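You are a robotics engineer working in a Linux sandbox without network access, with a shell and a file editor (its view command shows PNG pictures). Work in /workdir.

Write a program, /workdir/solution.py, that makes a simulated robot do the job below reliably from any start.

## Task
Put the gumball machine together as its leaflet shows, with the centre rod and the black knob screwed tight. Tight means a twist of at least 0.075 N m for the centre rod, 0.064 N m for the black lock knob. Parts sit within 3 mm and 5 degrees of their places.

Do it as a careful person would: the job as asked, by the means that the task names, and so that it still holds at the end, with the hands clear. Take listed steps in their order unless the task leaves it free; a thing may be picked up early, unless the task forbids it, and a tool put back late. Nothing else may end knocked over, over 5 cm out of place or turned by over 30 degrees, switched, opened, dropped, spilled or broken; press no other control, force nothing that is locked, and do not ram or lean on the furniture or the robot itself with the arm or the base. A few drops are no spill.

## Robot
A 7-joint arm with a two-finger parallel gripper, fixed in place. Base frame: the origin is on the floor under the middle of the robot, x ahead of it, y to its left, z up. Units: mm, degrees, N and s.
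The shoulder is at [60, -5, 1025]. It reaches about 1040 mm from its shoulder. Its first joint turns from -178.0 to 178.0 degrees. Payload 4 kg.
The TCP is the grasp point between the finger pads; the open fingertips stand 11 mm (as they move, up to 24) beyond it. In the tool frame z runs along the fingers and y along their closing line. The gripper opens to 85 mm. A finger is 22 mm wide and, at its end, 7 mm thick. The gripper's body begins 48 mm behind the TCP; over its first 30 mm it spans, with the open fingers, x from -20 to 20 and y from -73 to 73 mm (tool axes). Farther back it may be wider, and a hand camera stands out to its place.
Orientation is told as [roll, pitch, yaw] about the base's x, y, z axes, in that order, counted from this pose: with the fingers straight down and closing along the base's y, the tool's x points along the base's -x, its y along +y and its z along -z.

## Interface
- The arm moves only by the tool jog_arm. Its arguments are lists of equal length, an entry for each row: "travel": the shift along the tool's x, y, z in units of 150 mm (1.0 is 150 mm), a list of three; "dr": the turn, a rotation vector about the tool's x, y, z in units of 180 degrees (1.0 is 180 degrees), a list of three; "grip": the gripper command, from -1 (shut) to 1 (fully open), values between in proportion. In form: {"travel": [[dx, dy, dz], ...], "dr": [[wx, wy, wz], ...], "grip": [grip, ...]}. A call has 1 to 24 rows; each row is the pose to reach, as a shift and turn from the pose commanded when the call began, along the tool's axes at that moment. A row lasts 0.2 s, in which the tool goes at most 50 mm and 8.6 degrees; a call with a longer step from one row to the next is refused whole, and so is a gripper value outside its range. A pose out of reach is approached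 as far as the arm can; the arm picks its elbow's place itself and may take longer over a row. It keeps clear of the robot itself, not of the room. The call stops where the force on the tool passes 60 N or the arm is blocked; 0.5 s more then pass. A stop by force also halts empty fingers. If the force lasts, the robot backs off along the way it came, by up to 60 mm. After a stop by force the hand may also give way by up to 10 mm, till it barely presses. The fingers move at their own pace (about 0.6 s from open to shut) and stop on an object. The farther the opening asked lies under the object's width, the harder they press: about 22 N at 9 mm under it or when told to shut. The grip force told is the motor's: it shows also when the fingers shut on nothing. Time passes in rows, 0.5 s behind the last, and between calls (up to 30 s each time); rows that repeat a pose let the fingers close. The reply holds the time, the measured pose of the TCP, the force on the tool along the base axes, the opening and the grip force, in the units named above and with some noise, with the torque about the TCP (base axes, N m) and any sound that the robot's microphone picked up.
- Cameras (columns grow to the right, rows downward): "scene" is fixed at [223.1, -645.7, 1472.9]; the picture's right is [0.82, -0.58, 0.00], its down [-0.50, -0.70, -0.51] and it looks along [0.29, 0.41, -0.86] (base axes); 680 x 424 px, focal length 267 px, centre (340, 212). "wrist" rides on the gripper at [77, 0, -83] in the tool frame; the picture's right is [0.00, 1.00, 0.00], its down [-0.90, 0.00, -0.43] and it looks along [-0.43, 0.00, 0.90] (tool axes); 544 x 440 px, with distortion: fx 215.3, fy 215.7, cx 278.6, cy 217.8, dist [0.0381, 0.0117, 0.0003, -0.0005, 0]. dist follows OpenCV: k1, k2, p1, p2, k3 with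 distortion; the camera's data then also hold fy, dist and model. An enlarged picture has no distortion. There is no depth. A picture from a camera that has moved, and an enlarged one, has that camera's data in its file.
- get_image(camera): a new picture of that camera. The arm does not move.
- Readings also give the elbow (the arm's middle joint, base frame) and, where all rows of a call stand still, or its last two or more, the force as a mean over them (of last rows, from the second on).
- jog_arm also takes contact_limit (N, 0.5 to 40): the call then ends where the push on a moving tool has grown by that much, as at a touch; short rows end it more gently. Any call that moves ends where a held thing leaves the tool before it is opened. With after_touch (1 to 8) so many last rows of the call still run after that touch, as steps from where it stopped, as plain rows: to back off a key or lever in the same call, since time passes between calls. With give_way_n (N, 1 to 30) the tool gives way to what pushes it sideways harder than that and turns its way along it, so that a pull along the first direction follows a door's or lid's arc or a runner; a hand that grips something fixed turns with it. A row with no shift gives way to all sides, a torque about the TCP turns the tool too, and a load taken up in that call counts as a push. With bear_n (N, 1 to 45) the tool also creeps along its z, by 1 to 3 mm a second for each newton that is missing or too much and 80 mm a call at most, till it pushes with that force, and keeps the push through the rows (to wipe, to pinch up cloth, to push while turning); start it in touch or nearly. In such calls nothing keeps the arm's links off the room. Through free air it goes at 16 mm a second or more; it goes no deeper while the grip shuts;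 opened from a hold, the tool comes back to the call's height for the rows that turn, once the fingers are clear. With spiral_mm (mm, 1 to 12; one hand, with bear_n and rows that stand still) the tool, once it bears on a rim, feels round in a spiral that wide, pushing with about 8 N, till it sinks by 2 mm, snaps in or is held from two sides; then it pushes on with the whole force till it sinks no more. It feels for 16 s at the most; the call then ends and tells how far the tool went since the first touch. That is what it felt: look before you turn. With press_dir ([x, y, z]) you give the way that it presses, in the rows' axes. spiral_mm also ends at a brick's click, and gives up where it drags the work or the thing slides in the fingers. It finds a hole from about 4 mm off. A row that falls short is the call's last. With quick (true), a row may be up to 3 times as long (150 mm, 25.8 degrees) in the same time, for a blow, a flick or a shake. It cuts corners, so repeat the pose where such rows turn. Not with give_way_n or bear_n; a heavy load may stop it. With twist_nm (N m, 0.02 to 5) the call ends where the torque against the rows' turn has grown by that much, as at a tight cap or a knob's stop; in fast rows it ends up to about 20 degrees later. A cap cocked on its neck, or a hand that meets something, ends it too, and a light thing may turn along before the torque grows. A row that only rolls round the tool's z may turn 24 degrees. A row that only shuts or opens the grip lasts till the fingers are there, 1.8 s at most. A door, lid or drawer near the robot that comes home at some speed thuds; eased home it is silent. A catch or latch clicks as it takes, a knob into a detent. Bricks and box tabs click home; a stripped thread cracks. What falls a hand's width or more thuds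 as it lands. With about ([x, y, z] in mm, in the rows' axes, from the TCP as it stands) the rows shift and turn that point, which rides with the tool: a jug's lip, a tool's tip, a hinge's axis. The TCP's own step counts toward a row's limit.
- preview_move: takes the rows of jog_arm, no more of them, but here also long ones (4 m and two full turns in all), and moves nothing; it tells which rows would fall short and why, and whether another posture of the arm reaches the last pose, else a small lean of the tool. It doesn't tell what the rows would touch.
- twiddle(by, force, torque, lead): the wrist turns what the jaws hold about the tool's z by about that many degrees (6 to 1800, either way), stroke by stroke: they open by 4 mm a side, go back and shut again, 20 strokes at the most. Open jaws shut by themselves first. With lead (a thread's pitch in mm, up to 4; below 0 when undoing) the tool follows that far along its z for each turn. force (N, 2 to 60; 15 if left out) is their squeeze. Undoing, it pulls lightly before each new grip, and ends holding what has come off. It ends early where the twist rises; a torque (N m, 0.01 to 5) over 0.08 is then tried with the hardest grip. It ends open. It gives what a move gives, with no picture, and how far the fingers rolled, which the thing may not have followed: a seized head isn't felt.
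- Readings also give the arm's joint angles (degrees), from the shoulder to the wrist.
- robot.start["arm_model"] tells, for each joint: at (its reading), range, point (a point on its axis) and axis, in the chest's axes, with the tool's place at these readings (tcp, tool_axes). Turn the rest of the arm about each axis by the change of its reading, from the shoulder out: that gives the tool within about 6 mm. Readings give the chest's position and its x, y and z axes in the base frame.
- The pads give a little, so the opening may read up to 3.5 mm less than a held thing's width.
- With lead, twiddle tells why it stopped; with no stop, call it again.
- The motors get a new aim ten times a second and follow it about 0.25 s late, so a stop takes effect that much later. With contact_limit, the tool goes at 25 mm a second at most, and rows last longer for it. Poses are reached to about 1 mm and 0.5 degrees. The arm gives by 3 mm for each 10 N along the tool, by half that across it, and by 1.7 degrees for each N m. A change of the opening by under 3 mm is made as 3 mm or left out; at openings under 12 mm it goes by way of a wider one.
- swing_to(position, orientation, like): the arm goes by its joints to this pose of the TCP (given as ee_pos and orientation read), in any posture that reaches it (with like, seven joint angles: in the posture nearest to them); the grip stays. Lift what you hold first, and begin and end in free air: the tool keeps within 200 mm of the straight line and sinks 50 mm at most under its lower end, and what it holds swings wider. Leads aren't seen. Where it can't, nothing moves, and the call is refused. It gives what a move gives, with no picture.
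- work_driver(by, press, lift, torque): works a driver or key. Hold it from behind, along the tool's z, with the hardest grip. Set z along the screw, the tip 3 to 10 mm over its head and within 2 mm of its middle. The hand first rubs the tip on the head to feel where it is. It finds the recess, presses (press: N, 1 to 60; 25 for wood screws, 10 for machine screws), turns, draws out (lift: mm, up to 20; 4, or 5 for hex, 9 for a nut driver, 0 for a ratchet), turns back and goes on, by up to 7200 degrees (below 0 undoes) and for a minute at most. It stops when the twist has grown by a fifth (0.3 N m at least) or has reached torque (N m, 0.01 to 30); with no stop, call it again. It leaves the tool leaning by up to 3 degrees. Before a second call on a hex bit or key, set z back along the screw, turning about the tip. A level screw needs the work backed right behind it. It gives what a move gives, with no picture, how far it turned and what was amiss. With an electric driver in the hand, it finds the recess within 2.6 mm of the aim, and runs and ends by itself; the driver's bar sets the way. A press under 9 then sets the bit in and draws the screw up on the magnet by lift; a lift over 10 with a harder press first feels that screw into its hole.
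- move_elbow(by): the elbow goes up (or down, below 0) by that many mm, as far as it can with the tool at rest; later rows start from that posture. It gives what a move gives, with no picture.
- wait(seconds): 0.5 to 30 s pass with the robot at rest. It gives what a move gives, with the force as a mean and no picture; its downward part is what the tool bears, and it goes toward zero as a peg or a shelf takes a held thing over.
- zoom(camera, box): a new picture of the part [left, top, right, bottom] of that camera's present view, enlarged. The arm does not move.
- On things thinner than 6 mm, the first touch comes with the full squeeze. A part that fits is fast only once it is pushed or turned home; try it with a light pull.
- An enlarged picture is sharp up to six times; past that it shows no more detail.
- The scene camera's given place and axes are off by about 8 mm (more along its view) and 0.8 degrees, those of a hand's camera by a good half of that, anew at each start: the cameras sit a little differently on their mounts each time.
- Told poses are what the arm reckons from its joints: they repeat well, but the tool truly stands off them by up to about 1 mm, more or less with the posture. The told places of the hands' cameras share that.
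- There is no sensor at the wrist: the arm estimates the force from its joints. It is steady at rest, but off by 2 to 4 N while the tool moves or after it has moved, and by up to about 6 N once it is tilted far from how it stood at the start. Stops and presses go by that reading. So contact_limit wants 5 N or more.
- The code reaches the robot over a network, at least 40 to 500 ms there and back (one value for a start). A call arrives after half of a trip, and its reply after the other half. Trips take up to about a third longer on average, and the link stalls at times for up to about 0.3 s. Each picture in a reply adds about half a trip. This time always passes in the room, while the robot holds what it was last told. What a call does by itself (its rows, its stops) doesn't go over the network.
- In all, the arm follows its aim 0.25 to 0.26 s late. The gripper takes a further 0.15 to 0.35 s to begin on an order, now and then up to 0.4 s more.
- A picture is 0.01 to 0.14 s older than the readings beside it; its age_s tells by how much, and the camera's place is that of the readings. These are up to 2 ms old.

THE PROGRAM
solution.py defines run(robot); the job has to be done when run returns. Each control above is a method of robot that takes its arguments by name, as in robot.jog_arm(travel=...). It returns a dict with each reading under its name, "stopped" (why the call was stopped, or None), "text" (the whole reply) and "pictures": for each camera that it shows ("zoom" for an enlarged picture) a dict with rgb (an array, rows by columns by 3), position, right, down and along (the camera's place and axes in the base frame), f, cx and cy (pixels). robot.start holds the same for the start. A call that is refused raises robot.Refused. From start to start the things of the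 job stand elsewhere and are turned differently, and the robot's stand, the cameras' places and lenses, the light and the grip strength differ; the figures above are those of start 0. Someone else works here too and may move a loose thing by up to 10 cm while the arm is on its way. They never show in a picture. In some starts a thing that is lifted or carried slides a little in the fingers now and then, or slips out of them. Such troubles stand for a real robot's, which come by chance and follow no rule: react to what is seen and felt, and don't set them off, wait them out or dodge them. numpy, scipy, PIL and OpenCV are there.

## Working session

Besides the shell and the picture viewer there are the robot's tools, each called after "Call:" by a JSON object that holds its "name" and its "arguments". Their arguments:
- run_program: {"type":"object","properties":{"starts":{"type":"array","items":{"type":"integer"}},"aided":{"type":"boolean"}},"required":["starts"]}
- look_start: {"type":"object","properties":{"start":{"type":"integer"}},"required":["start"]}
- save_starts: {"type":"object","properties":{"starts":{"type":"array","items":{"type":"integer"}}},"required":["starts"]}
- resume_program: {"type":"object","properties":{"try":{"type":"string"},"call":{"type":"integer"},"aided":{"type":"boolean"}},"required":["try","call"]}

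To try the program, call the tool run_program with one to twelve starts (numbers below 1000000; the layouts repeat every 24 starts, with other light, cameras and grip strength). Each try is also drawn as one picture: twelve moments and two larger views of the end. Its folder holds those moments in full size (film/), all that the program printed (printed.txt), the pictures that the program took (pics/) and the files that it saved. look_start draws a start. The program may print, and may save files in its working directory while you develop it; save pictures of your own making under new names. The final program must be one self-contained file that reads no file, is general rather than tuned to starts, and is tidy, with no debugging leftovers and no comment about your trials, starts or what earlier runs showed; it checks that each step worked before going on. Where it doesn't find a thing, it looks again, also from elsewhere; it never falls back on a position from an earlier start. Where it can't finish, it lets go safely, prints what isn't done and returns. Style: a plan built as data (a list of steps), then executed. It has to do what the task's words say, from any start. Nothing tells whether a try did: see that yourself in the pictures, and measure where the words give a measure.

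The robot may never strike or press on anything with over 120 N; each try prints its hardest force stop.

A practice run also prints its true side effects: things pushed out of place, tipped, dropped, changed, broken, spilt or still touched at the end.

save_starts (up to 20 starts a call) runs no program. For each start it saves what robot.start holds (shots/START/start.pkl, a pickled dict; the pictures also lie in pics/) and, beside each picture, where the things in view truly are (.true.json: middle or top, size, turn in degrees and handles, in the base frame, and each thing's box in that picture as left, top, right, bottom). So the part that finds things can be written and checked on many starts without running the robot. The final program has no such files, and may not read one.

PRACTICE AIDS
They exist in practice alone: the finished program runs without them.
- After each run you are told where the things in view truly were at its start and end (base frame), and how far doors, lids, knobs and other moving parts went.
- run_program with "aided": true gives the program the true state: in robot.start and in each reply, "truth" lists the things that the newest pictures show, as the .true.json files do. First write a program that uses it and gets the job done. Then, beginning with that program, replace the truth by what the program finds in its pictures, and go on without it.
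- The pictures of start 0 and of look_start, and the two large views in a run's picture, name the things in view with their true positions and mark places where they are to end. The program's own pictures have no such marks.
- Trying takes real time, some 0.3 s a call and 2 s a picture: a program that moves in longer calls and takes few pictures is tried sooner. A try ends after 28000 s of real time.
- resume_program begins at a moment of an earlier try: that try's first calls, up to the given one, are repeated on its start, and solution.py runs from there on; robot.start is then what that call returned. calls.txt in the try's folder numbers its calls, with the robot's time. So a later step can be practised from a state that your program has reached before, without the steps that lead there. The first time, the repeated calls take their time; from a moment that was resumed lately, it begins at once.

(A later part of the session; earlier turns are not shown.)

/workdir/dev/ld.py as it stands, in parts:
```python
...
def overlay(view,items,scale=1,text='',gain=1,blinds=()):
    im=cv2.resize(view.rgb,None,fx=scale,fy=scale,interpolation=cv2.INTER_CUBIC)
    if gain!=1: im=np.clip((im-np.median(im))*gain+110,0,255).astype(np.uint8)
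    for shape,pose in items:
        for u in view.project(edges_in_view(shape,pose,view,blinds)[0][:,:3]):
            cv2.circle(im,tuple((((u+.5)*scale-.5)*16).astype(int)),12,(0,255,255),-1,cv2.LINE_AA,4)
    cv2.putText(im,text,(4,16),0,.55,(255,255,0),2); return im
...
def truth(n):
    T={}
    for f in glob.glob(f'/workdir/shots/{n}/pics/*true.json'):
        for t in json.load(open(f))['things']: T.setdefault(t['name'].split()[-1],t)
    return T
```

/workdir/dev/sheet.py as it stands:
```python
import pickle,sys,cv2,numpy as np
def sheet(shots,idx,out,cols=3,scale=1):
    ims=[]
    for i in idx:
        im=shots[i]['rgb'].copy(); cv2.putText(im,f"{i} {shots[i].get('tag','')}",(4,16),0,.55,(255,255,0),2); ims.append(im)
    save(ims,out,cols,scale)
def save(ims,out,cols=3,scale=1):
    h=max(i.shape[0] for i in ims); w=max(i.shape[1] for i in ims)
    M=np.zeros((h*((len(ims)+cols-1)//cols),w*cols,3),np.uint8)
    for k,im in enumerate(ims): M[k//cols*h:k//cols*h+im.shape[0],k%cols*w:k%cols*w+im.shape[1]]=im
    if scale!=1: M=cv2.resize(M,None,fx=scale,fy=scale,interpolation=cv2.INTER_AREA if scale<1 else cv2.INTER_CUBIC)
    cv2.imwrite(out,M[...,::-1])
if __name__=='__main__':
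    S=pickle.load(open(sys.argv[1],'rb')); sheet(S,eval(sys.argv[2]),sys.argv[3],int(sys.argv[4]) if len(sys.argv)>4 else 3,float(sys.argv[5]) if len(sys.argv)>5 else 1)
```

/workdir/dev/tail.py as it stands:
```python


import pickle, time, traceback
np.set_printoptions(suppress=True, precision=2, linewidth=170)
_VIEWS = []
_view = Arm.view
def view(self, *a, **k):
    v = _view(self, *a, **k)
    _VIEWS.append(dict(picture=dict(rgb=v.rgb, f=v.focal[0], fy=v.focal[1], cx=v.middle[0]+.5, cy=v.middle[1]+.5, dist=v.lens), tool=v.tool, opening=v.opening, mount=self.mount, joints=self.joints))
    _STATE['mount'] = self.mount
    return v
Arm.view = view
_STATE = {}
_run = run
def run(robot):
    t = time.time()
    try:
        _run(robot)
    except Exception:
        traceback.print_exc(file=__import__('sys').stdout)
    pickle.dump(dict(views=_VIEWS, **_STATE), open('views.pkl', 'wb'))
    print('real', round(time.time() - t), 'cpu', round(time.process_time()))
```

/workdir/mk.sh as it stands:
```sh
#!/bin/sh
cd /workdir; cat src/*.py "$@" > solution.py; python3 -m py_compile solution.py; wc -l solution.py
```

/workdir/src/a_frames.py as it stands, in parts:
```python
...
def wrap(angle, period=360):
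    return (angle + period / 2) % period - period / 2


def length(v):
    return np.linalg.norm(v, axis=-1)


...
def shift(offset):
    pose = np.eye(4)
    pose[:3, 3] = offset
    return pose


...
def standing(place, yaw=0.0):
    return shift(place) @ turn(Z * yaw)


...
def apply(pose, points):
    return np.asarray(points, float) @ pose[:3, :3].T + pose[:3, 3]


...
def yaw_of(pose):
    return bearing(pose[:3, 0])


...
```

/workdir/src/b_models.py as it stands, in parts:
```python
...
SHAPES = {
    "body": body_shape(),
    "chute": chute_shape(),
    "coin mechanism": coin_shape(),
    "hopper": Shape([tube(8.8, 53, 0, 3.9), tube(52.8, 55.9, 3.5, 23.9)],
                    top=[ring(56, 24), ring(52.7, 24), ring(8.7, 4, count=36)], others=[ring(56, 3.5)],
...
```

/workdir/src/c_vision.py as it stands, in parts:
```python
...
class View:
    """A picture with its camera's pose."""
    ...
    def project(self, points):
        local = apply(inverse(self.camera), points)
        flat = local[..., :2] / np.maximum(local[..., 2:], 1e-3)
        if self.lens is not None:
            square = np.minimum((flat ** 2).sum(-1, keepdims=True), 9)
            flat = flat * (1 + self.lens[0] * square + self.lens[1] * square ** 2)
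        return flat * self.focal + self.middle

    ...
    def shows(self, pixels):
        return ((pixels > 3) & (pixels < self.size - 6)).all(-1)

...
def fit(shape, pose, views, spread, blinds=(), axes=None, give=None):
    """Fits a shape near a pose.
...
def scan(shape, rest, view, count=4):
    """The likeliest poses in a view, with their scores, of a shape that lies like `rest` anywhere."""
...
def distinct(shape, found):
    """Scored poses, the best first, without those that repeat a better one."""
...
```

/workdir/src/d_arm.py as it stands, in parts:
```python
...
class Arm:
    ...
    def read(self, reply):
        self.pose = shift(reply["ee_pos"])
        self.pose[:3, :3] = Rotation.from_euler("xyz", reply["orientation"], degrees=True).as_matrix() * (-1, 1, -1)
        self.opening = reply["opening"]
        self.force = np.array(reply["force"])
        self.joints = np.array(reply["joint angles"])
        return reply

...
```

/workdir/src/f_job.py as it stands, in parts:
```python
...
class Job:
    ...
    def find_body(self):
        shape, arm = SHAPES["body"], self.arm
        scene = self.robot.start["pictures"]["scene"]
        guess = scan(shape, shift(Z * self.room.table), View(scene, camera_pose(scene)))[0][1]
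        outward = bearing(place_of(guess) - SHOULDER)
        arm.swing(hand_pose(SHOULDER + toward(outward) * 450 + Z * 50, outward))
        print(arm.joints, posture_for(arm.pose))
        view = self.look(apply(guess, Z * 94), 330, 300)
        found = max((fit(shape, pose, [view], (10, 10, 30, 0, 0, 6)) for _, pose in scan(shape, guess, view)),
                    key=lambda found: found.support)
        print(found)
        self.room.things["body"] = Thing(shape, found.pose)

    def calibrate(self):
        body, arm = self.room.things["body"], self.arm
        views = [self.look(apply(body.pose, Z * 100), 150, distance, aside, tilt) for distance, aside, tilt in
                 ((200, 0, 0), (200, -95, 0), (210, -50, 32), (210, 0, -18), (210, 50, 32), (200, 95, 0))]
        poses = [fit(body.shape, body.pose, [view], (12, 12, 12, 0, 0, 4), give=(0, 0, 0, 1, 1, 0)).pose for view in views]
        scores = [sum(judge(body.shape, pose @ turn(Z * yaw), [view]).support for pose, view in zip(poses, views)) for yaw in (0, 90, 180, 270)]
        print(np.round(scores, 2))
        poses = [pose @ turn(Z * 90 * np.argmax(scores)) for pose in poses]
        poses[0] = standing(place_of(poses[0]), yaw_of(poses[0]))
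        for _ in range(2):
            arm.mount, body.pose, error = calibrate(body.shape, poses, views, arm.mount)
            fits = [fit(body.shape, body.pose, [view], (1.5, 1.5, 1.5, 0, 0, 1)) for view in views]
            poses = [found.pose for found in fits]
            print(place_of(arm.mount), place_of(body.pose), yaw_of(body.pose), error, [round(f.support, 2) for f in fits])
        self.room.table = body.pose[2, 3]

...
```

Call:
{"name": "run_program", "arguments": {"starts": [4,19]}}

```text
start 4: the program ran to its end; ended at 31 s after 9 calls; force stops 0; side effects: none; picture: runs/008_start4/film.png
truly, at the start (base frame, mm): red machine body middle [452.0, -517.0, 804.0], turned -143.0 degrees; gumball chute middle [250.0, -519.0, 761.0], turned -134.0 degrees; coin mechanism middle [355.0, -415.0, 762.0], turned 109.0 degrees; red hopper middle [550.0, -242.0, 756.0], turned 38.0 degrees; white dosing wheel middle [282.0, -718.0, 755.0], turned -134.0 degrees; silver brush plate middle [192.0, -624.0, 751.0], turned -134.0 degrees; clear globe middle [687.0, -361.0, 796.0], turned -40.0 degrees; red globe lid middle [384.0, -649.0, 757.0], turned -134.0 degrees; centre rod middle [548.0, -421.0, 812.0], turned -135.0 degrees; black lock knob middle [416.0, -313.0, 753.0], turned 118.0 degrees
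truly, at the end (base frame, mm): red machine body middle [452.0, -517.0, 804.0], turned -143.0 degrees; gumball chute middle [250.0, -519.0, 761.0], turned -134.0 degrees; coin mechanism middle [355.0, -415.0, 762.0], turned 109.0 degrees; red hopper middle [550.0, -242.0, 756.0], turned 38.0 degrees; white dosing wheel middle [282.0, -718.0, 755.0], turned -134.0 degrees; silver brush plate middle [192.0, -624.0, 751.0], turned -134.0 degrees; clear globe middle [687.0, -361.0, 796.0], turned -40.0 degrees; red globe lid middle [384.0, -649.0, 757.0], turned -134.0 degrees; centre rod middle [548.0, -421.0, 812.0], turned -135.0 degrees; black lock knob middle [416.0, -313.0, 753.0], turned 118.0 degrees; grey parts tray middle [576.0, -343.0, 749.0], turned -135.0 degrees; grey parts tray middle [283.0, -646.0, 748.0], turned -134.0 degrees; gumball machine leaflet middle [668.0, -706.0, 873.0], turned -141.0 degrees; orange t-shirt middle [816.0, -190.0, 766.0], its own corners (two of the hem, then the upper outer ends) [[833.0, -183.0, 741.0], [768.0, -166.0, 741.0], [727.0, -156.0, 745.0], [914.0, -195.0, 741.0]], the middle of its top edge [734.0, -109.0, 741.0], 24% lying open
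[-53.8  19.1  -1.   77.9   0.4  83.   -0.1] [np.float64(-52.87524434838778), np.float64(19.020187472123787), 0, np.float64(78.00021964719329), 0, np.float64(82.87964700729925), np.float64(-0.024842918119134083)]
Fit(pose=array([[  -0.8 ,    0.6 ,    0.  ,  446.19],
       [  -0.6 ,   -0.8 ,   -0.  , -523.49],
       [   0.  ,   -0.  ,    1.  ,  739.05],
       [   0.  ,    0.  ,    0.  ,    1.  ]]), support=0.7088060547323788, seen=1.0)
Traceback (most recent call last):
  File "solution.py", line 959, in run
    _run(robot)
    ~~~~^^^^^^^
  File "solution.py", line 940, in run
    job.calibrate()
    ~~~~~~~~~~~~~^^
  File "solution.py", line 914, in calibrate
    views = [self.look(apply(body.pose, Z * 100), 150, distance, aside, tilt) for distance, aside, tilt in
             ~~~~~~~~~^^^^^^^^^^^^^^^^^^^^^^^^^^^^^^^^^^^^^^^^^^^^^^^^^^^^^^^
  File "solution.py", line 895, in look
    self.travel(*(self.arm.vantage(point, distance + farther, outward + aside, tilt)
    ~~~~~~~~~~~^^^^^^^^^^^^^^^^^^^^^^^^^^^^^^^^^^^^^^^^^^^^^^^^^^^^^^^^^^^^^^^^^^^^^
  File "solution.py", line 890, in travel
    raise Setback("no free way was found")
<run_path>.Setback: no free way was found
real 38 cpu 11

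start 19: the program ran to its end; ended at 31 s after 9 calls; force stops 0; side effects: none; picture: runs/008_start19/film.png
truly, at the start (base frame, mm): red machine body middle [441.0, -501.0, 804.0], turned -132.0 degrees; gumball chute middle [318.0, -427.0, 757.0], turned 69.0 degrees; coin mechanism middle [254.0, -502.0, 767.0], turned 114.0 degrees; red hopper middle [548.0, -237.0, 756.0], turned -138.0 degrees; white dosing wheel middle [305.0, -759.0, 755.0], turned -62.0 degrees; silver brush plate middle [182.0, -624.0, 751.0], turned -135.0 degrees; clear globe middle [656.0, -378.0, 796.0], turned 123.0 degrees; red globe lid middle [373.0, -652.0, 757.0], turned -135.0 degrees; centre rod middle [545.0, -406.0, 812.0], turned -138.0 degrees; black lock knob middle [587.0, -461.0, 753.0], turned -173.0 degrees; grey parts tray middle [578.0, -330.0, 749.0], turned -138.0 degrees
truly, at the end (base frame, mm): red machine body middle [441.0, -501.0, 804.0], turned -132.0 degrees; gumball chute middle [318.0, -427.0, 757.0], turned 69.0 degrees; coin mechanism middle [254.0, -502.0, 767.0], turned 114.0 degrees; red hopper middle [548.0, -237.0, 756.0], turned -138.0 degrees; white dosing wheel middle [305.0, -759.0, 755.0], turned -62.0 degrees; silver brush plate middle [182.0, -624.0, 751.0], turned -135.0 degrees; clear globe middle [656.0, -378.0, 796.0], turned 123.0 degrees; red globe lid middle [373.0, -652.0, 757.0], turned -135.0 degrees; centre rod middle [545.0, -406.0, 812.0], turned -138.0 degrees; black lock knob middle [587.0, -461.0, 753.0], turned -173.0 degrees; grey parts tray middle [578.0, -330.0, 749.0], turned -138.0 degrees; grey parts tray middle [272.0, -647.0, 748.0], turned -135.0 degrees; gumball machine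 leaflet middle [703.0, -708.0, 873.0], turned -133.0 degrees; orange t-shirt middle [816.0, -190.0, 766.0], its own corners (two of the hem, then the upper outer ends) [[833.0, -183.0, 741.0], [768.0, -166.0, 741.0], [727.0, -156.0, 745.0], [914.0, -195.0, 741.0]], the middle of its top edge [734.0, -109.0, 741.0], 24% lying open
[-51.2  19.1   3.2  77.8  -1.   83.2   0.9] [np.float64(-53.16063577548099), np.float64(19.134189362877656), 0, np.float64(77.78081146346582), 0, np.float64(83.0856020554125), np.float64(-0.3393642245190165)]
Fit(pose=array([[  -0.67,    0.74,    0.  ,  447.09],
       [  -0.74,   -0.67,   -0.  , -506.45],
       [   0.  ,   -0.  ,    1.  ,  739.85],
       [   0.  ,    0.  ,    0.  ,    1.  ]]), support=0.6806537285677788, seen=1.0)
Traceback (most recent call last):
  File "solution.py", line 959, in run
    _run(robot)
    ~~~~^^^^^^^
  File "solution.py", line 940, in run
    job.calibrate()
    ~~~~~~~~~~~~~^^
  File "solution.py", line 914, in calibrate
    views = [self.look(apply(body.pose, Z * 100), 150, distance, aside, tilt) for distance, aside, tilt in
             ~~~~~~~~~^^^^^^^^^^^^^^^^^^^^^^^^^^^^^^^^^^^^^^^^^^^^^^^^^^^^^^^
  File "solution.py", line 895, in look
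    self.travel(*(self.arm.vantage(point, distance + farther, outward + aside, tilt)
    ~~~~~~~~~~~^^^^^^^^^^^^^^^^^^^^^^^^^^^^^^^^^^^^^^^^^^^^^^^^^^^^^^^^^^^^^^^^^^^^^
  File "solution.py", line 890, in travel
    raise Setback("no free way was found")
<run_path>.Setback: no free way was found
real 37 cpu 11
```

```bash
cd /workdir; sed -i 's/((200, 0, 0), (200, -95, 0), (210, -50, 32), (210, 0, -18), (210, 50, 32), (200, 95, 0))/((200, 0, 0), (200, -95, 0), (210, -55, 35), (230, 0, 30), (210, 55, 35), (200, 95, 0))/; /print(arm.joints/d; s/        print(found)/        print(found.support)/' src/f_job.py; ./mk.sh dev/tail.py
```

```text
962 solution.py
```

Call:
{"name": "run_program", "arguments": {"starts": [1,4,6,11,17,19]}}

```text
start 1: the program ran to its end; ended at 69 s after 35 calls; force stops 0; side effects: none; picture: runs/009_start1/film.png
truly, at the start (base frame, mm): red machine body middle [298.0, -568.0, 804.0], turned -142.0 degrees; gumball chute middle [86.0, -553.0, 761.0], turned 32.0 degrees; coin mechanism middle [156.0, -622.0, 767.0], turned -134.0 degrees; red hopper middle [366.0, -286.0, 756.0], turned 54.0 degrees; white dosing wheel middle [155.0, -801.0, 755.0], turned 42.0 degrees; silver brush plate middle [38.0, -669.0, 751.0], turned -134.0 degrees; clear globe middle [469.0, -431.0, 796.0], turned -140.0 degrees; red globe lid middle [230.0, -692.0, 757.0], turned -134.0 degrees; centre rod middle [379.0, -453.0, 812.0], turned -139.0 degrees; black lock knob middle [417.0, -515.0, 753.0], turned -80.0 degrees
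truly, at the end (base frame, mm): red machine body middle [298.0, -568.0, 804.0], turned -142.0 degrees; gumball chute middle [86.0, -553.0, 761.0], turned 32.0 degrees; coin mechanism middle [156.0, -622.0, 767.0], turned -134.0 degrees; red hopper middle [366.0, -286.0, 756.0], turned 54.0 degrees; white dosing wheel middle [155.0, -801.0, 755.0], turned 42.0 degrees; silver brush plate middle [38.0, -669.0, 751.0], turned -134.0 degrees; clear globe middle [469.0, -431.0, 796.0], turned -140.0 degrees; red globe lid middle [230.0, -692.0, 757.0], turned -134.0 degrees; centre rod middle [379.0, -453.0, 812.0], turned -139.0 degrees; black lock knob middle [417.0, -515.0, 753.0], turned -80.0 degrees; gumball machine leaflet middle [434.0, -841.0, 873.0], turned -139.0 degrees; grey parts tray middle [129.0, -690.0, 748.0], turned -134.0 degrees; grey parts tray middle [413.0, -377.0, 749.0], turned -139.0 degrees
0.6541891929887909
[3.9  3.03 3.05 2.92]
[ 82.87  -1.67 -81.75] [ 300.08 -570.17  740.74] -141.8604645057235 0.614878357402528 [0.65, 0.61, 0.71, 0.65, 0.55, 0.71]
[ 82.46  -1.54 -80.97] [ 299.91 -570.34  740.05] -141.73114753766725 0.5133442585154132 [0.65, 0.61, 0.71, 0.65, 0.55, 0.7]
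real 97 cpu 22

start 4: the program ran to its end; ended at 78 s after 35 calls; force stops 0; side effects: none; picture: runs/009_start4/film.png
truly, at the start (base frame, mm): red machine body middle [452.0, -517.0, 804.0], turned -143.0 degrees; gumball chute middle [250.0, -519.0, 761.0], turned -134.0 degrees; coin mechanism middle [355.0, -415.0, 762.0], turned 109.0 degrees; red hopper middle [550.0, -242.0, 756.0], turned 38.0 degrees; white dosing wheel middle [282.0, -718.0, 755.0], turned -134.0 degrees; silver brush plate middle [192.0, -624.0, 751.0], turned -134.0 degrees; clear globe middle [687.0, -361.0, 796.0], turned -40.0 degrees; red globe lid middle [384.0, -649.0, 757.0], turned -134.0 degrees; centre rod middle [548.0, -421.0, 812.0], turned -135.0 degrees; black lock knob middle [416.0, -313.0, 753.0], turned 118.0 degrees
truly, at the end (base frame, mm): red machine body middle [452.0, -517.0, 804.0], turned -143.0 degrees; gumball chute middle [250.0, -519.0, 761.0], turned -134.0 degrees; coin mechanism middle [355.0, -415.0, 762.0], turned 109.0 degrees; red hopper middle [550.0, -242.0, 756.0], turned 38.0 degrees; white dosing wheel middle [282.0, -718.0, 755.0], turned -134.0 degrees; silver brush plate middle [192.0, -624.0, 751.0], turned -134.0 degrees; clear globe middle [687.0, -361.0, 796.0], turned -40.0 degrees; red globe lid middle [384.0, -649.0, 757.0], turned -134.0 degrees; centre rod middle [548.0, -421.0, 812.0], turned -135.0 degrees; black lock knob middle [416.0, -313.0, 753.0], turned 118.0 degrees; gumball machine leaflet middle [668.0, -706.0, 873.0], turned -141.0 degrees; grey parts tray middle [283.0, -646.0, 748.0], turned -134.0 degrees; grey parts tray middle [576.0, -343.0, 749.0], turned -135.0 degrees
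0.7143298261305865
[4.19 3.16 3.22 3.19]
[ 79.22  -6.39 -85.11] [ 454.11 -519.47  740.98] -143.60944923230576 1.0132435895910117 [0.77, 0.7, 0.71, 0.7, 0.65, 0.63]
[ 79.4   -6.2  -84.94] [ 454.09 -519.45  740.88] -143.53462513967654 0.7169361413818199 [0.77, 0.71, 0.71, 0.7, 0.65, 0.63]
real 112 cpu 23

start 6: the program ran to its end; ended at 72 s after 35 calls; force stops 0; side effects: none; picture: runs/009_start6/film.png
truly, at the start (base frame, mm): red machine body middle [380.0, -590.0, 804.0], turned 30.0 degrees; gumball chute middle [280.0, -455.0, 757.0], turned -55.0 degrees; coin mechanism middle [217.0, -487.0, 762.0], turned 156.0 degrees; red hopper middle [472.0, -350.0, 756.0], turned -47.0 degrees; white dosing wheel middle [179.0, -754.0, 755.0], turned -40.0 degrees; silver brush plate middle [83.0, -641.0, 751.0], turned -163.0 degrees; clear globe middle [571.0, -457.0, 796.0], turned -135.0 degrees; red globe lid middle [267.0, -687.0, 757.0], turned -135.0 degrees; centre rod middle [468.0, -473.0, 812.0], turned -136.0 degrees; black lock knob middle [412.0, -433.0, 753.0], turned 141.0 degrees; grey parts tray middle [166.0, -682.0, 748.0], turned -135.0 degrees
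truly, at the end (base frame, mm): red machine body middle [380.0, -590.0, 804.0], turned 30.0 degrees; gumball chute middle [280.0, -455.0, 757.0], turned -55.0 degrees; coin mechanism middle [217.0, -487.0, 762.0], turned 156.0 degrees; red hopper middle [472.0, -350.0, 756.0], turned -47.0 degrees; white dosing wheel middle [179.0, -754.0, 755.0], turned -40.0 degrees; silver brush plate middle [83.0, -641.0, 751.0], turned -163.0 degrees; clear globe middle [571.0, -457.0, 796.0], turned -135.0 degrees; red globe lid middle [267.0, -687.0, 757.0], turned -135.0 degrees; centre rod middle [468.0, -473.0, 812.0], turned -136.0 degrees; black lock knob middle [412.0, -433.0, 753.0], turned 141.0 degrees; gumball machine leaflet middle [584.0, -733.0, 873.0], turned -128.0 degrees; grey parts tray middle [498.0, -396.0, 749.0], turned -136.0 degrees; grey parts tray middle [166.0, -682.0, 748.0], turned -135.0 degrees
0.6143835011650535
[3.91 3.   3.01 3.24]
[ 72.47   6.02 -81.17] [ 378.4  -587.3   740.23] 29.30939558058848 0.659561778402716 [0.67, 0.65, 0.67, 0.68, 0.59, 0.64]
[ 72.71   5.73 -81.36] [ 378.36 -587.3   740.24] 29.261245578956057 0.47996389313404997 [0.67, 0.64, 0.67, 0.68, 0.58, 0.64]
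real 106 cpu 22

start 11: the program ran to its end; ended at 71 s after 35 calls; force stops 0; side effects: none; picture: runs/009_start11/film.png
truly, at the start (base frame, mm): red machine body middle [410.0, -492.0, 804.0], turned -132.0 degrees; gumball chute middle [317.0, -341.0, 757.0], turned 161.0 degrees; coin mechanism middle [253.0, -513.0, 766.0], turned -154.0 degrees; red hopper middle [511.0, -218.0, 756.0], turned -136.0 degrees; white dosing wheel middle [217.0, -668.0, 755.0], turned -42.0 degrees; silver brush plate middle [118.0, -581.0, 751.0], turned -122.0 degrees; clear globe middle [615.0, -326.0, 796.0], turned -136.0 degrees; red globe lid middle [325.0, -599.0, 757.0], turned 1.0 degrees; centre rod middle [514.0, -386.0, 812.0], turned -136.0 degrees; black lock knob middle [482.0, -347.0, 753.0], turned -169.0 degrees; grey parts tray middle [237.0, -612.0, 748.0], turned -135.0 degrees; grey parts tray middle [543.0, -309.0, 749.0], turned -136.0 degrees
truly, at the end (base frame, mm): red machine body middle [410.0, -492.0, 804.0], turned -132.0 degrees; gumball chute middle [317.0, -341.0, 757.0], turned 161.0 degrees; coin mechanism middle [253.0, -513.0, 766.0], turned -154.0 degrees; red hopper middle [511.0, -218.0, 756.0], turned -136.0 degrees; white dosing wheel middle [217.0, -668.0, 755.0], turned -42.0 degrees; silver brush plate middle [118.0, -581.0, 751.0], turned -122.0 degrees; clear globe middle [615.0, -326.0, 796.0], turned -136.0 degrees; red globe lid middle [325.0, -599.0, 757.0], turned 1.0 degrees; centre rod middle [514.0, -386.0, 812.0], turned -136.0 degrees; black lock knob middle [482.0, -347.0, 753.0], turned -169.0 degrees; gumball machine leaflet middle [682.0, -617.0, 873.0], turned -139.0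 degrees; grey parts tray middle [237.0, -612.0, 748.0], turned -135.0 degrees; grey parts tray middle [543.0, -309.0, 749.0], turned -136.0 degrees
0.5973059007316638
[3.7  2.87 2.89 2.78]
[ 78.02   0.08 -87.43] [ 411.94 -494.03  740.27] -132.3267030483147 0.5904779050661411 [0.68, 0.62, 0.66, 0.61, 0.58, 0.56]
[ 78.29   0.25 -87.6 ] [ 411.86 -494.04  740.47] -132.2617452555702 0.5274876826935722 [0.69, 0.62, 0.66, 0.61, 0.58, 0.56]
real 98 cpu 21

start 17: the program ran to its end; ended at 63 s after 35 calls; force stops 0; side effects: none; picture: runs/009_start17/film.png
truly, at the start (base frame, mm): red machine body middle [346.0, -546.0, 804.0], turned -50.0 degrees; gumball chute middle [182.0, -406.0, 757.0], turned -83.0 degrees; coin mechanism middle [172.0, -560.0, 766.0], turned 90.0 degrees; red hopper middle [431.0, -273.0, 756.0], turned -135.0 degrees; white dosing wheel middle [157.0, -761.0, 755.0], turned 94.0 degrees; silver brush plate middle [66.0, -632.0, 751.0], turned -140.0 degrees; clear globe middle [536.0, -379.0, 796.0], turned -135.0 degrees; red globe lid middle [239.0, -634.0, 758.0], turned -13.0 degrees; centre rod middle [435.0, -441.0, 812.0], turned -135.0 degrees; black lock knob middle [368.0, -395.0, 753.0], turned -22.0 degrees
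truly, at the end (base frame, mm): red machine body middle [346.0, -546.0, 804.0], turned -50.0 degrees; gumball chute middle [182.0, -406.0, 757.0], turned -83.0 degrees; coin mechanism middle [172.0, -560.0, 766.0], turned 90.0 degrees; red hopper middle [431.0, -273.0, 756.0], turned -135.0 degrees; white dosing wheel middle [157.0, -761.0, 755.0], turned 94.0 degrees; silver brush plate middle [66.0, -632.0, 751.0], turned -140.0 degrees; clear globe middle [536.0, -379.0, 796.0], turned -135.0 degrees; red globe lid middle [239.0, -634.0, 758.0], turned -13.0 degrees; centre rod middle [435.0, -441.0, 812.0], turned -135.0 degrees; black lock knob middle [368.0, -395.0, 753.0], turned -22.0 degrees; gumball machine leaflet middle [488.0, -767.0, 873.0], turned -133.0 degrees; grey parts tray middle [155.0, -662.0, 748.0], turned -140.0 degrees; grey parts tray middle [464.0, -363.0, 749.0], turned -135.0 degrees
0.6307411499229478
[4.02 3.14 3.02 3.03]
[ 76.42   0.29 -89.86] [ 348.41 -543.73  740.12] -49.46337845409195 0.7889843713000677 [0.69, 0.69, 0.7, 0.71, 0.59, 0.65]
[ 76.61   0.1  -90.19] [ 348.32 -543.69  740.38] -49.49483500928128 0.4566167659301536 [0.69, 0.69, 0.7, 0.71, 0.59, 0.65]
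real 100 cpu 22

start 19: the program ran to its end; ended at 74 s after 35 calls; force stops 0; side effects: none; picture: runs/009_start19/film.png
truly, at the start (base frame, mm): red machine body middle [441.0, -501.0, 804.0], turned -132.0 degrees; gumball chute middle [318.0, -427.0, 757.0], turned 69.0 degrees; coin mechanism middle [254.0, -502.0, 767.0], turned 114.0 degrees; red hopper middle [548.0, -237.0, 756.0], turned -138.0 degrees; white dosing wheel middle [305.0, -759.0, 755.0], turned -62.0 degrees; silver brush plate middle [182.0, -624.0, 751.0], turned -135.0 degrees; clear globe middle [656.0, -378.0, 796.0], turned 123.0 degrees; red globe lid middle [373.0, -652.0, 757.0], turned -135.0 degrees; centre rod middle [545.0, -406.0, 812.0], turned -138.0 degrees; black lock knob middle [587.0, -461.0, 753.0], turned -173.0 degrees; grey parts tray middle [578.0, -330.0, 749.0], turned -138.0 degrees
truly, at the end (base frame, mm): red machine body middle [441.0, -501.0, 804.0], turned -132.0 degrees; gumball chute middle [318.0, -427.0, 757.0], turned 69.0 degrees; coin mechanism middle [254.0, -502.0, 767.0], turned 114.0 degrees; red hopper middle [548.0, -237.0, 756.0], turned -138.0 degrees; white dosing wheel middle [305.0, -759.0, 755.0], turned -62.0 degrees; silver brush plate middle [182.0, -624.0, 751.0], turned -135.0 degrees; clear globe middle [656.0, -378.0, 796.0], turned 123.0 degrees; red globe lid middle [373.0, -652.0, 757.0], turned -135.0 degrees; centre rod middle [545.0, -406.0, 812.0], turned -138.0 degrees; black lock knob middle [587.0, -461.0, 753.0], turned -173.0 degrees; gumball machine leaflet middle [703.0, -708.0, 873.0], turned -133.0 degrees; grey parts tray middle [272.0, -647.0, 748.0], turned -135.0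 degrees; grey parts tray middle [578.0, -330.0, 749.0], turned -138.0 degrees
0.6776058120255131
[4.29 3.34 3.33 3.23]
[ 73.8    2.77 -84.18] [ 442.65 -503.36  739.99] -131.749044644868 0.5600817858229615 [0.77, 0.74, 0.71, 0.68, 0.69, 0.67]
[ 73.94   2.68 -84.18] [ 442.64 -503.32  740.02] -131.80365705943845 0.5441216448793622 [0.77, 0.74, 0.71, 0.68, 0.69, 0.67]
real 111 cpu 23
```

```bash
cd /workdir; cat >> dev/ld.py <<'E'
def loadviews(run,final=True):
    D=pickle.load(open(glob.glob(f'/workdir/runs/{run}/views.pkl')[0],'rb')); out=[]
    for d in D['views']:
        v=View(d['picture'],d['tool']@(D['mount'] if final else d['mount']),d['tool'],d['opening']); v.joints=d['joints']; v.note=d.get('note',''); out.append(v)
    return out,D
E
python3 - <<'E'
exec(open('/workdir/dev/ld.py').read())
V,_=loadviews('009_start19')
save([V[i].rgb for i in (7,8,10,12,14,16,18,15,9)],'tmp/a.png',3,0.85)
E
```

```text
(no output)
```

View /workdir/tmp/a.png

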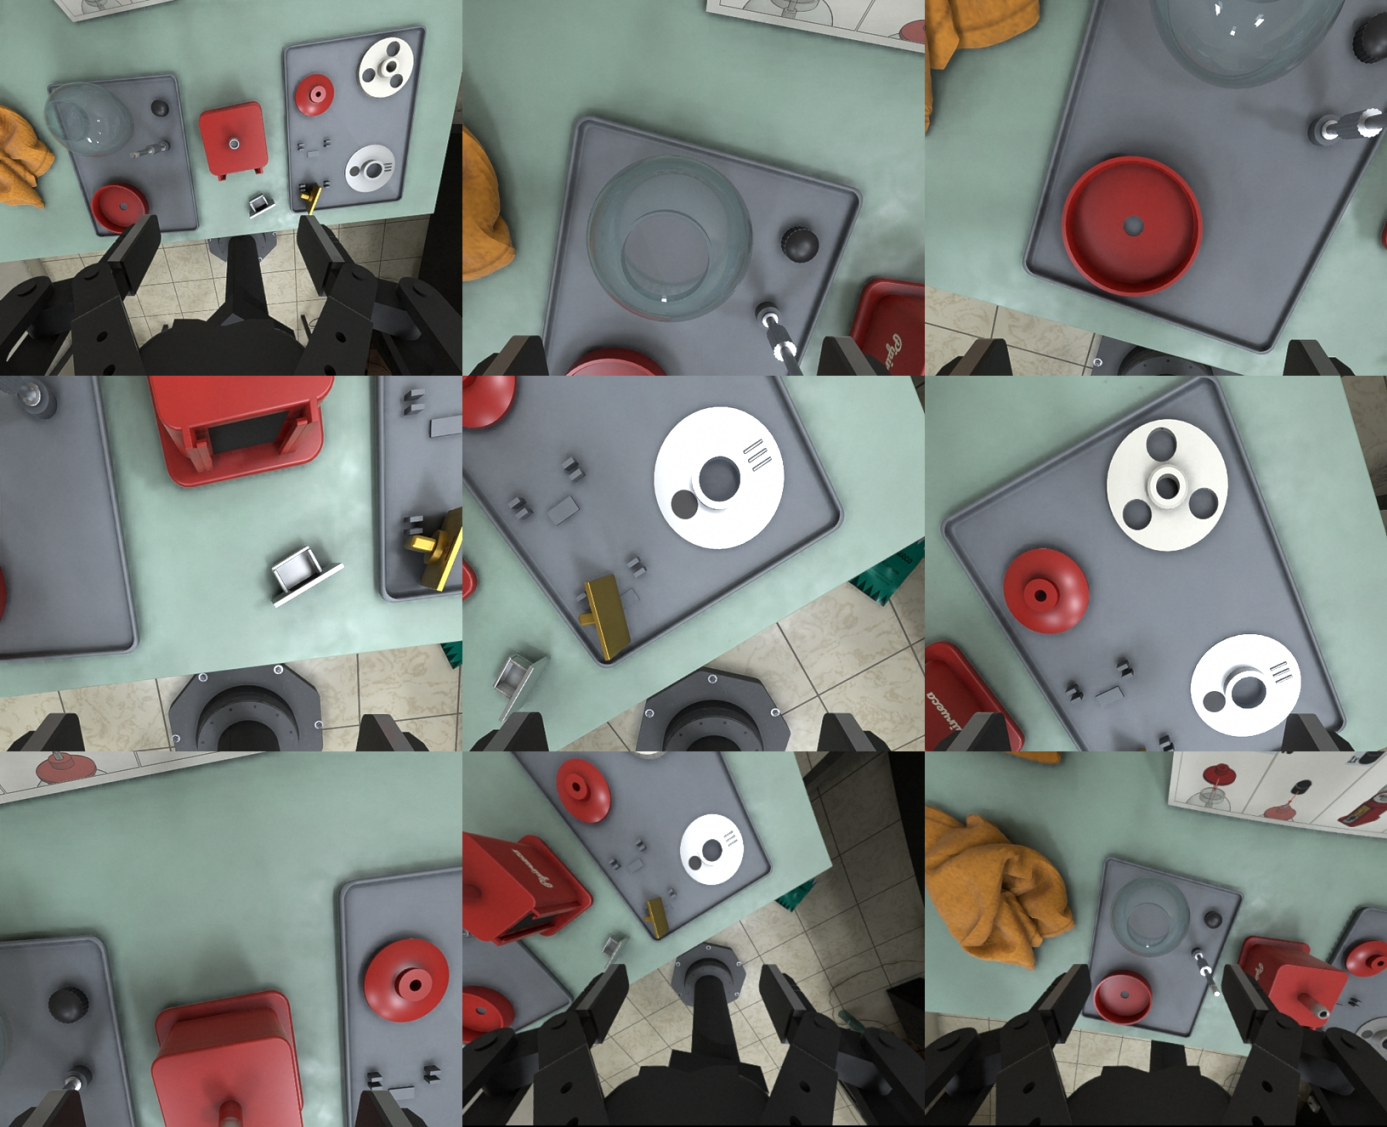

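```bash
cd /workdir; cat > dev/t4.py <<'E'
exec(open('/workdir/dev/ld.py').read())
KEY={'chute':'chute','coin mechanism':'mechanism','hopper':'hopper','dosing wheel':'wheel','brush plate':'plate','centre rod':'rod','globe':'globe','lid':'lid','knob':'knob'}
for run in sys.argv[1:]:
    V,_=loadviews(run); n=int(run.split('start')[1])%24; T=truth(n); Zs=V[8::2]; W=[V[7]]+V[9::2]; items=[]
    for name in ['tray','leaflet']+list(KEY):
        shape=SHAPES[name]; t=time.time(); big=name in('tray','leaflet')
        rest=shift(Z*(740 if big else 748 if 'rod' in name else 743))
        vs=([W[0],W[1],W[5],W[6]] if big else Zs)
        c=distinct(shape,[e for v in vs for e in scan(shape,rest,v)])[:5]; t1=time.time()-t; out=[]
        F=[]
        for s,q in c:
            mid=apply(q,shape.centre); use=[v for v in vs if big or v.shows(v.project(mid))]
            sp=(12,12,0,0,0,4) if big else (5,5,4,0,0,7 if shape.period else 0)
            if name in('chute','coin mechanism'): f=fit(shape,q,use,(5,5,4,10,0,7),axes=q@shift(shape.centre),give=(0,0,0,0,3,0))
            else: f=fit(shape,q,use,sp)
            m=apply(f.pose,shape.centre); F.append(f)
            e=length(m[:2]-T[KEY[name]]['centre'][:2]) if KEY.get(name) in T else -1
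            out.append(f"[{s:.2f} {f.support:.2f} "+(f"{m[:2].round()} {yaw_of(f.pose):.0f}]" if big else f"e{e:.0f}"+(f" y{wrap(yaw_of(f.pose)-T[KEY[name]]['yaw'],shape.period):.0f}" if shape.period and e>=0 else '')+"]"))
        print(n,name,*out,f'{t1:.0f}+{time.time()-t-t1:.0f}s',flush=True)
        items+=[(shape,f.pose) for f in sorted(F,key=lambda f:-f.support)[:2 if name=='tray' else 1]]
    save([overlay(v,items) for v in (W[0],W[1],W[6],Zs[0],Zs[2],Zs[3])],f'tmp/s{n}.png',3)
E
(python3 dev/t4.py 009_start19 009_start1 > tmp/o1.txt &  python3 dev/t4.py 009_start6 009_start17 > tmp/o2.txt; wait); cat tmp/o1.txt tmp/o2.txt
```

```text
19 tray [0.62 0.26 [ 282. -647.] 44] [0.51 0.23 [ 576. -339.] 42] [0.46 0.26 [ 299. -665.] 44] [0.42 0.15 [ 181. -631.] 143] [0.41 0.17 [ 240. -655.] 131] 31+2s
19 leaflet [0.32 0.33 [ 519. -333.] -47] [0.30 0.30 [ 494. -308.] -46] [0.29 0.31 [ 500. -314.] -46] [0.29 0.29 [ 480. -293.] -46] [0.27 0.35 [ 387. -424.] -135] 61+3s
19 chute [0.73 0.56 e1 y0] [0.54 0.32 e3 y179] [0.49 0.28 e256 y-26] [0.49 0.27 e245 y-26] [0.49 0.26 e229 y-25] 24+2s
19 coin mechanism [0.55 0.59 e2 y-0] [0.46 0.54 e25 y180] [0.39 0.18 e546 y36] [0.37 0.19 e548 y40] [0.37 0.40 e31 y-70] 5+2s
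19 hopper [0.70 0.72 e1] [0.31 0.47 e3] [0.20 0.13 e445] [0.19 0.17 e289] [0.18 0.15 e465] 1+3s
19 dosing wheel [0.74 0.80 e1 y-1] [0.54 0.56 e1 y-44] [0.53 0.55 e1 y42] [0.36 0.30 e181 y-14] [0.29 0.27 e182 y60] 13+1s
19 brush plate [0.72 0.71 e2 y0] [0.62 0.61 e2 y177] [0.60 0.59 e2 y-39] [0.60 0.60 e2 y149] [0.57 0.60 e2 y39] 44+2s
19 centre rod [0.36 0.07 e141] [0.34 0.36 e426] [0.34 0.53 e1] [0.33 0.15 e132] [0.33 0.27 e395] 1+1s
19 globe [0.43 0.45 e1] [0.38 0.32 e419] [0.32 0.22 e359] [0.27 0.22 e168] [0.27 0.23 e165] 2+1s
19 lid [0.71 0.77 e1] [0.21 0.11 e198] [0.20 0.12 e183] [0.20 0.14 e18] [0.20 0.14 e123] 0+1s
19 knob [0.77 0.70 e438] [0.69 0.65 e2] [0.59 0.44 e287] [0.42 0.46 e379] [0.39 0.44 e437] 1+1s
1 tray [0.54 0.31 [ 133. -685.] 46] [0.47 0.12 [ 408. -383.] 41] [0.40 0.31 [ 133. -685.] 46] [0.38 0.15 [ 400. -387.] 41] [0.38 0.18 [  73. -695.] 130] 30+2s
1 leaflet [0.25 0.31 [  20. -561.] -136] [0.25 0.21 [ 178. -532.] -135] [0.24 0.28 [ 100. -561.] -35] [0.24 0.11 [ 253. -356.] -139] [0.24 0.50 [  94. -469.] -131] 56+2s
1 chute [0.70 0.64 e1 y-0] [0.56 0.43 e4 y178] [0.53 0.36 e32 y-76] [0.50 0.36 e154 y99] [0.49 0.40 e172 y102] 23+3s
1 coin mechanism [0.61 0.49 e0 y0] [0.45 0.43 e21 y180] [0.42 0.14 e16 y84] [0.38 0.20 e570 y-74] [0.38 0.11 e529 y-69] 5+3s
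1 hopper [0.41 0.59 e0] [0.28 0.59 e0] [0.27 0.25 e13] [0.20 0.13 e430] [0.18 0.13 e409] 0+3s
1 dosing wheel [0.75 0.77 e0 y-1] [0.53 0.56 e1 y-44] [0.53 0.57 e1 y43] [0.32 0.31 e180 y-1] [0.29 0.26 e179 y41] 13+2s
1 brush plate [0.68 0.71 e1 y-0] [0.61 0.63 e1 y-176] [0.58 0.63 e1 y-148] [0.58 0.58 e1 y-39] [0.27 0.19 e409 y-128] 40+2s
1 centre rod [0.47 0.45 e1] [0.43 0.29 e328] [0.37 0.29 e233] [0.37 0.29 e328] [0.34 0.21 e287] 1+1s
1 globe [0.39 0.37 e0] [0.34 0.23 e332] [0.33 0.21 e385] [0.24 0.19 e478] [0.23 0.19 e497] 2+1s
1 lid [0.69 0.72 e0] [0.25 0.15 e414] [0.23 0.13 e448] [0.21 0.10 e178] [0.21 0.44 e4] 0+1s
1 knob [0.74 0.68 e409] [0.70 0.62 e1] [0.37 0.28 e321] [0.37 0.40 e404] [0.37 0.26 e8] 1+1s
6 tray [0.52 0.28 [ 171. -677.] 44] [0.50 0.14 [ 493. -402.] 44] [0.43 0.28 [ 171. -677.] 44] [0.38 0.14 [ 496. -412.] 42] [0.37 0.26 [ 108. -670.] 135] 31+2s
6 leaflet [0.25 0.50 [ 584. -702.] -128] [0.24 0.15 [ 342. -450.] -129] [0.24 0.40 [ 177. -613.] -148] [0.24 0.11 [ 575. -591.] 46] [0.23 0.37 [ 375. -294.] -141] 62+2s
6 chute [0.65 0.45 e2 y0] [0.49 0.29 e1 y180] [0.45 0.31 e391 y175] [0.44 0.35 e323 y101] [0.43 0.26 e207 y4] 24+3s
6 coin mechanism [0.60 0.59 e1 y0] [0.44 0.48 e24 y-179] [0.37 0.31 e26 y-180] [0.36 0.11 e472 y-3] [0.33 0.18 e464 y-12] 5+2s
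6 hopper [0.63 0.62 e1] [0.29 0.24 e16] [0.29 0.62 e1] [0.20 0.14 e400] [0.19 0.15 e408] 1+3s
6 dosing wheel [0.74 0.75 e1 y-1] [0.52 0.51 e1 y-44] [0.51 0.52 e1 y43] [0.34 0.34 e145 y58] [0.30 0.30 e145 y7] 14+1s
6 brush plate [0.69 0.70 e0 y-0] [0.60 0.61 e0 y176] [0.58 0.57 e0 y-39] [0.58 0.59 e0 y38] [0.52 0.59 e0 y146] 46+2s
6 centre rod [0.52 0.39 e394] [0.41 0.45 e1] [0.38 0.27 e159] [0.37 0.32 e167] [0.36 0.33 e403] 1+1s
6 globe [0.40 0.37 e0] [0.33 0.29 e405] [0.30 0.18 e348] [0.23 0.19 e123] [0.22 0.17 e490] 2+1s
6 lid [0.66 0.70 e1] [0.25 0.37 e5] [0.23 0.37 e5] [0.22 0.13 e177] [0.21 0.11 e117] 1+2s
6 knob [0.73 0.71 e388] [0.60 0.56 e1] [0.55 0.26 e293] [0.43 0.34 e226] [0.41 0.28 e367] 1+1s
17 tray [0.57 0.27 [ 163. -656.] 39] [0.54 0.20 [ 455. -369.] 43] [0.45 0.26 [ 172. -667.] 39] [0.42 0.20 [ 455. -369.] 43] [0.40 0.12 [  82. -615.] 139] 30+2s
17 leaflet [0.26 0.37 [ 346. -257.] -140] [0.25 0.25 [ 448. -404.] -47] [0.24 0.17 [ 317. -261.] -131] [0.24 0.19 [ 349. -665.] 47] [0.24 0.09 [  79. -515.] -135] 56+2s
17 chute [0.61 0.54 e1 y0] [0.48 0.22 e189 y-143] [0.47 0.31 e7 y179] [0.45 0.29 e3 y91] [0.44 0.22 e7 y-90] 22+2s
17 coin mechanism [0.58 0.57 e0 y-0] [0.47 0.46 e24 y-179] [0.39 0.16 e527 y69] [0.38 0.19 e27 y-140] [0.37 0.38 e10 y-2] 5+3s
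17 hopper [0.67 0.61 e0] [0.31 0.50 e4] [0.29 0.48 e4] [0.23 0.12 e419] [0.21 0.11 e392] 0+3s
17 dosing wheel [0.71 0.76 e1 y-0] [0.51 0.53 e1 y-43] [0.50 0.52 e1 y42] [0.39 0.31 e155 y-47] [0.30 0.29 e155 y-5] 13+1s
17 brush plate [0.70 0.71 e1 y1] [0.63 0.62 e1 y180] [0.60 0.59 e1 y-38] [0.60 0.60 e1 y149] [0.56 0.60 e1 y39] 42+2s
17 centre rod [0.39 0.18 e133] [0.36 0.37 e423] [0.35 0.22 e179] [0.34 0.46 e1] [0.34 0.31 e186] 1+1s
17 globe [0.39 0.40 e0] [0.30 0.18 e421] [0.29 0.16 e365] [0.26 0.22 e122] [0.24 0.18 e121] 2+1s
17 lid [0.66 0.70 e0] [0.25 0.70 e0] [0.19 0.11 e165] [0.19 0.13 e401] [0.18 0.38 e3] 1+2s
17 knob [0.74 0.73 e383] [0.62 0.61 e1] [0.49 0.26 e271] [0.39 0.48 e397] [0.38 0.36 e356] 1+1s
```

```bash
cd /workdir; python3 - <<'E'
import json,glob,collections
C=collections.Counter()
for n in range(20):
    for f in glob.glob(f'shots/{n}/pics/*true.json'):
        for t in json.load(open(f))['things']:
            if 'tray' in t['name'] or 'leaf' in t['name']: C[(t['name'],tuple(t['size']),tuple(t['foot_top_z']),t['tilt'])]+=1
print(C)
E
python3 - <<'E'
exec(open('/workdir/dev/ld.py').read())
V,_=loadviews('009_start6')
ims=[overlay(V[i],[(SHAPES['leaflet'],standing((584,-702,740),-128)),(SHAPES['tray'],standing((166,-682,740),-135)),(SHAPES['tray'],standing((498,-396,740),-136))]) for i in (7,9,19,8,14,16)]
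save(ims,'tmp/a.png',3)
E
```

```text
Counter({('grey parts tray', (240.0, 320.0, 18.0), (740.0, 758.0), 0): 18, ('grey parts tray', (240.0, 320.0, 16.0), (740.0, 756.0), 0): 16})
```

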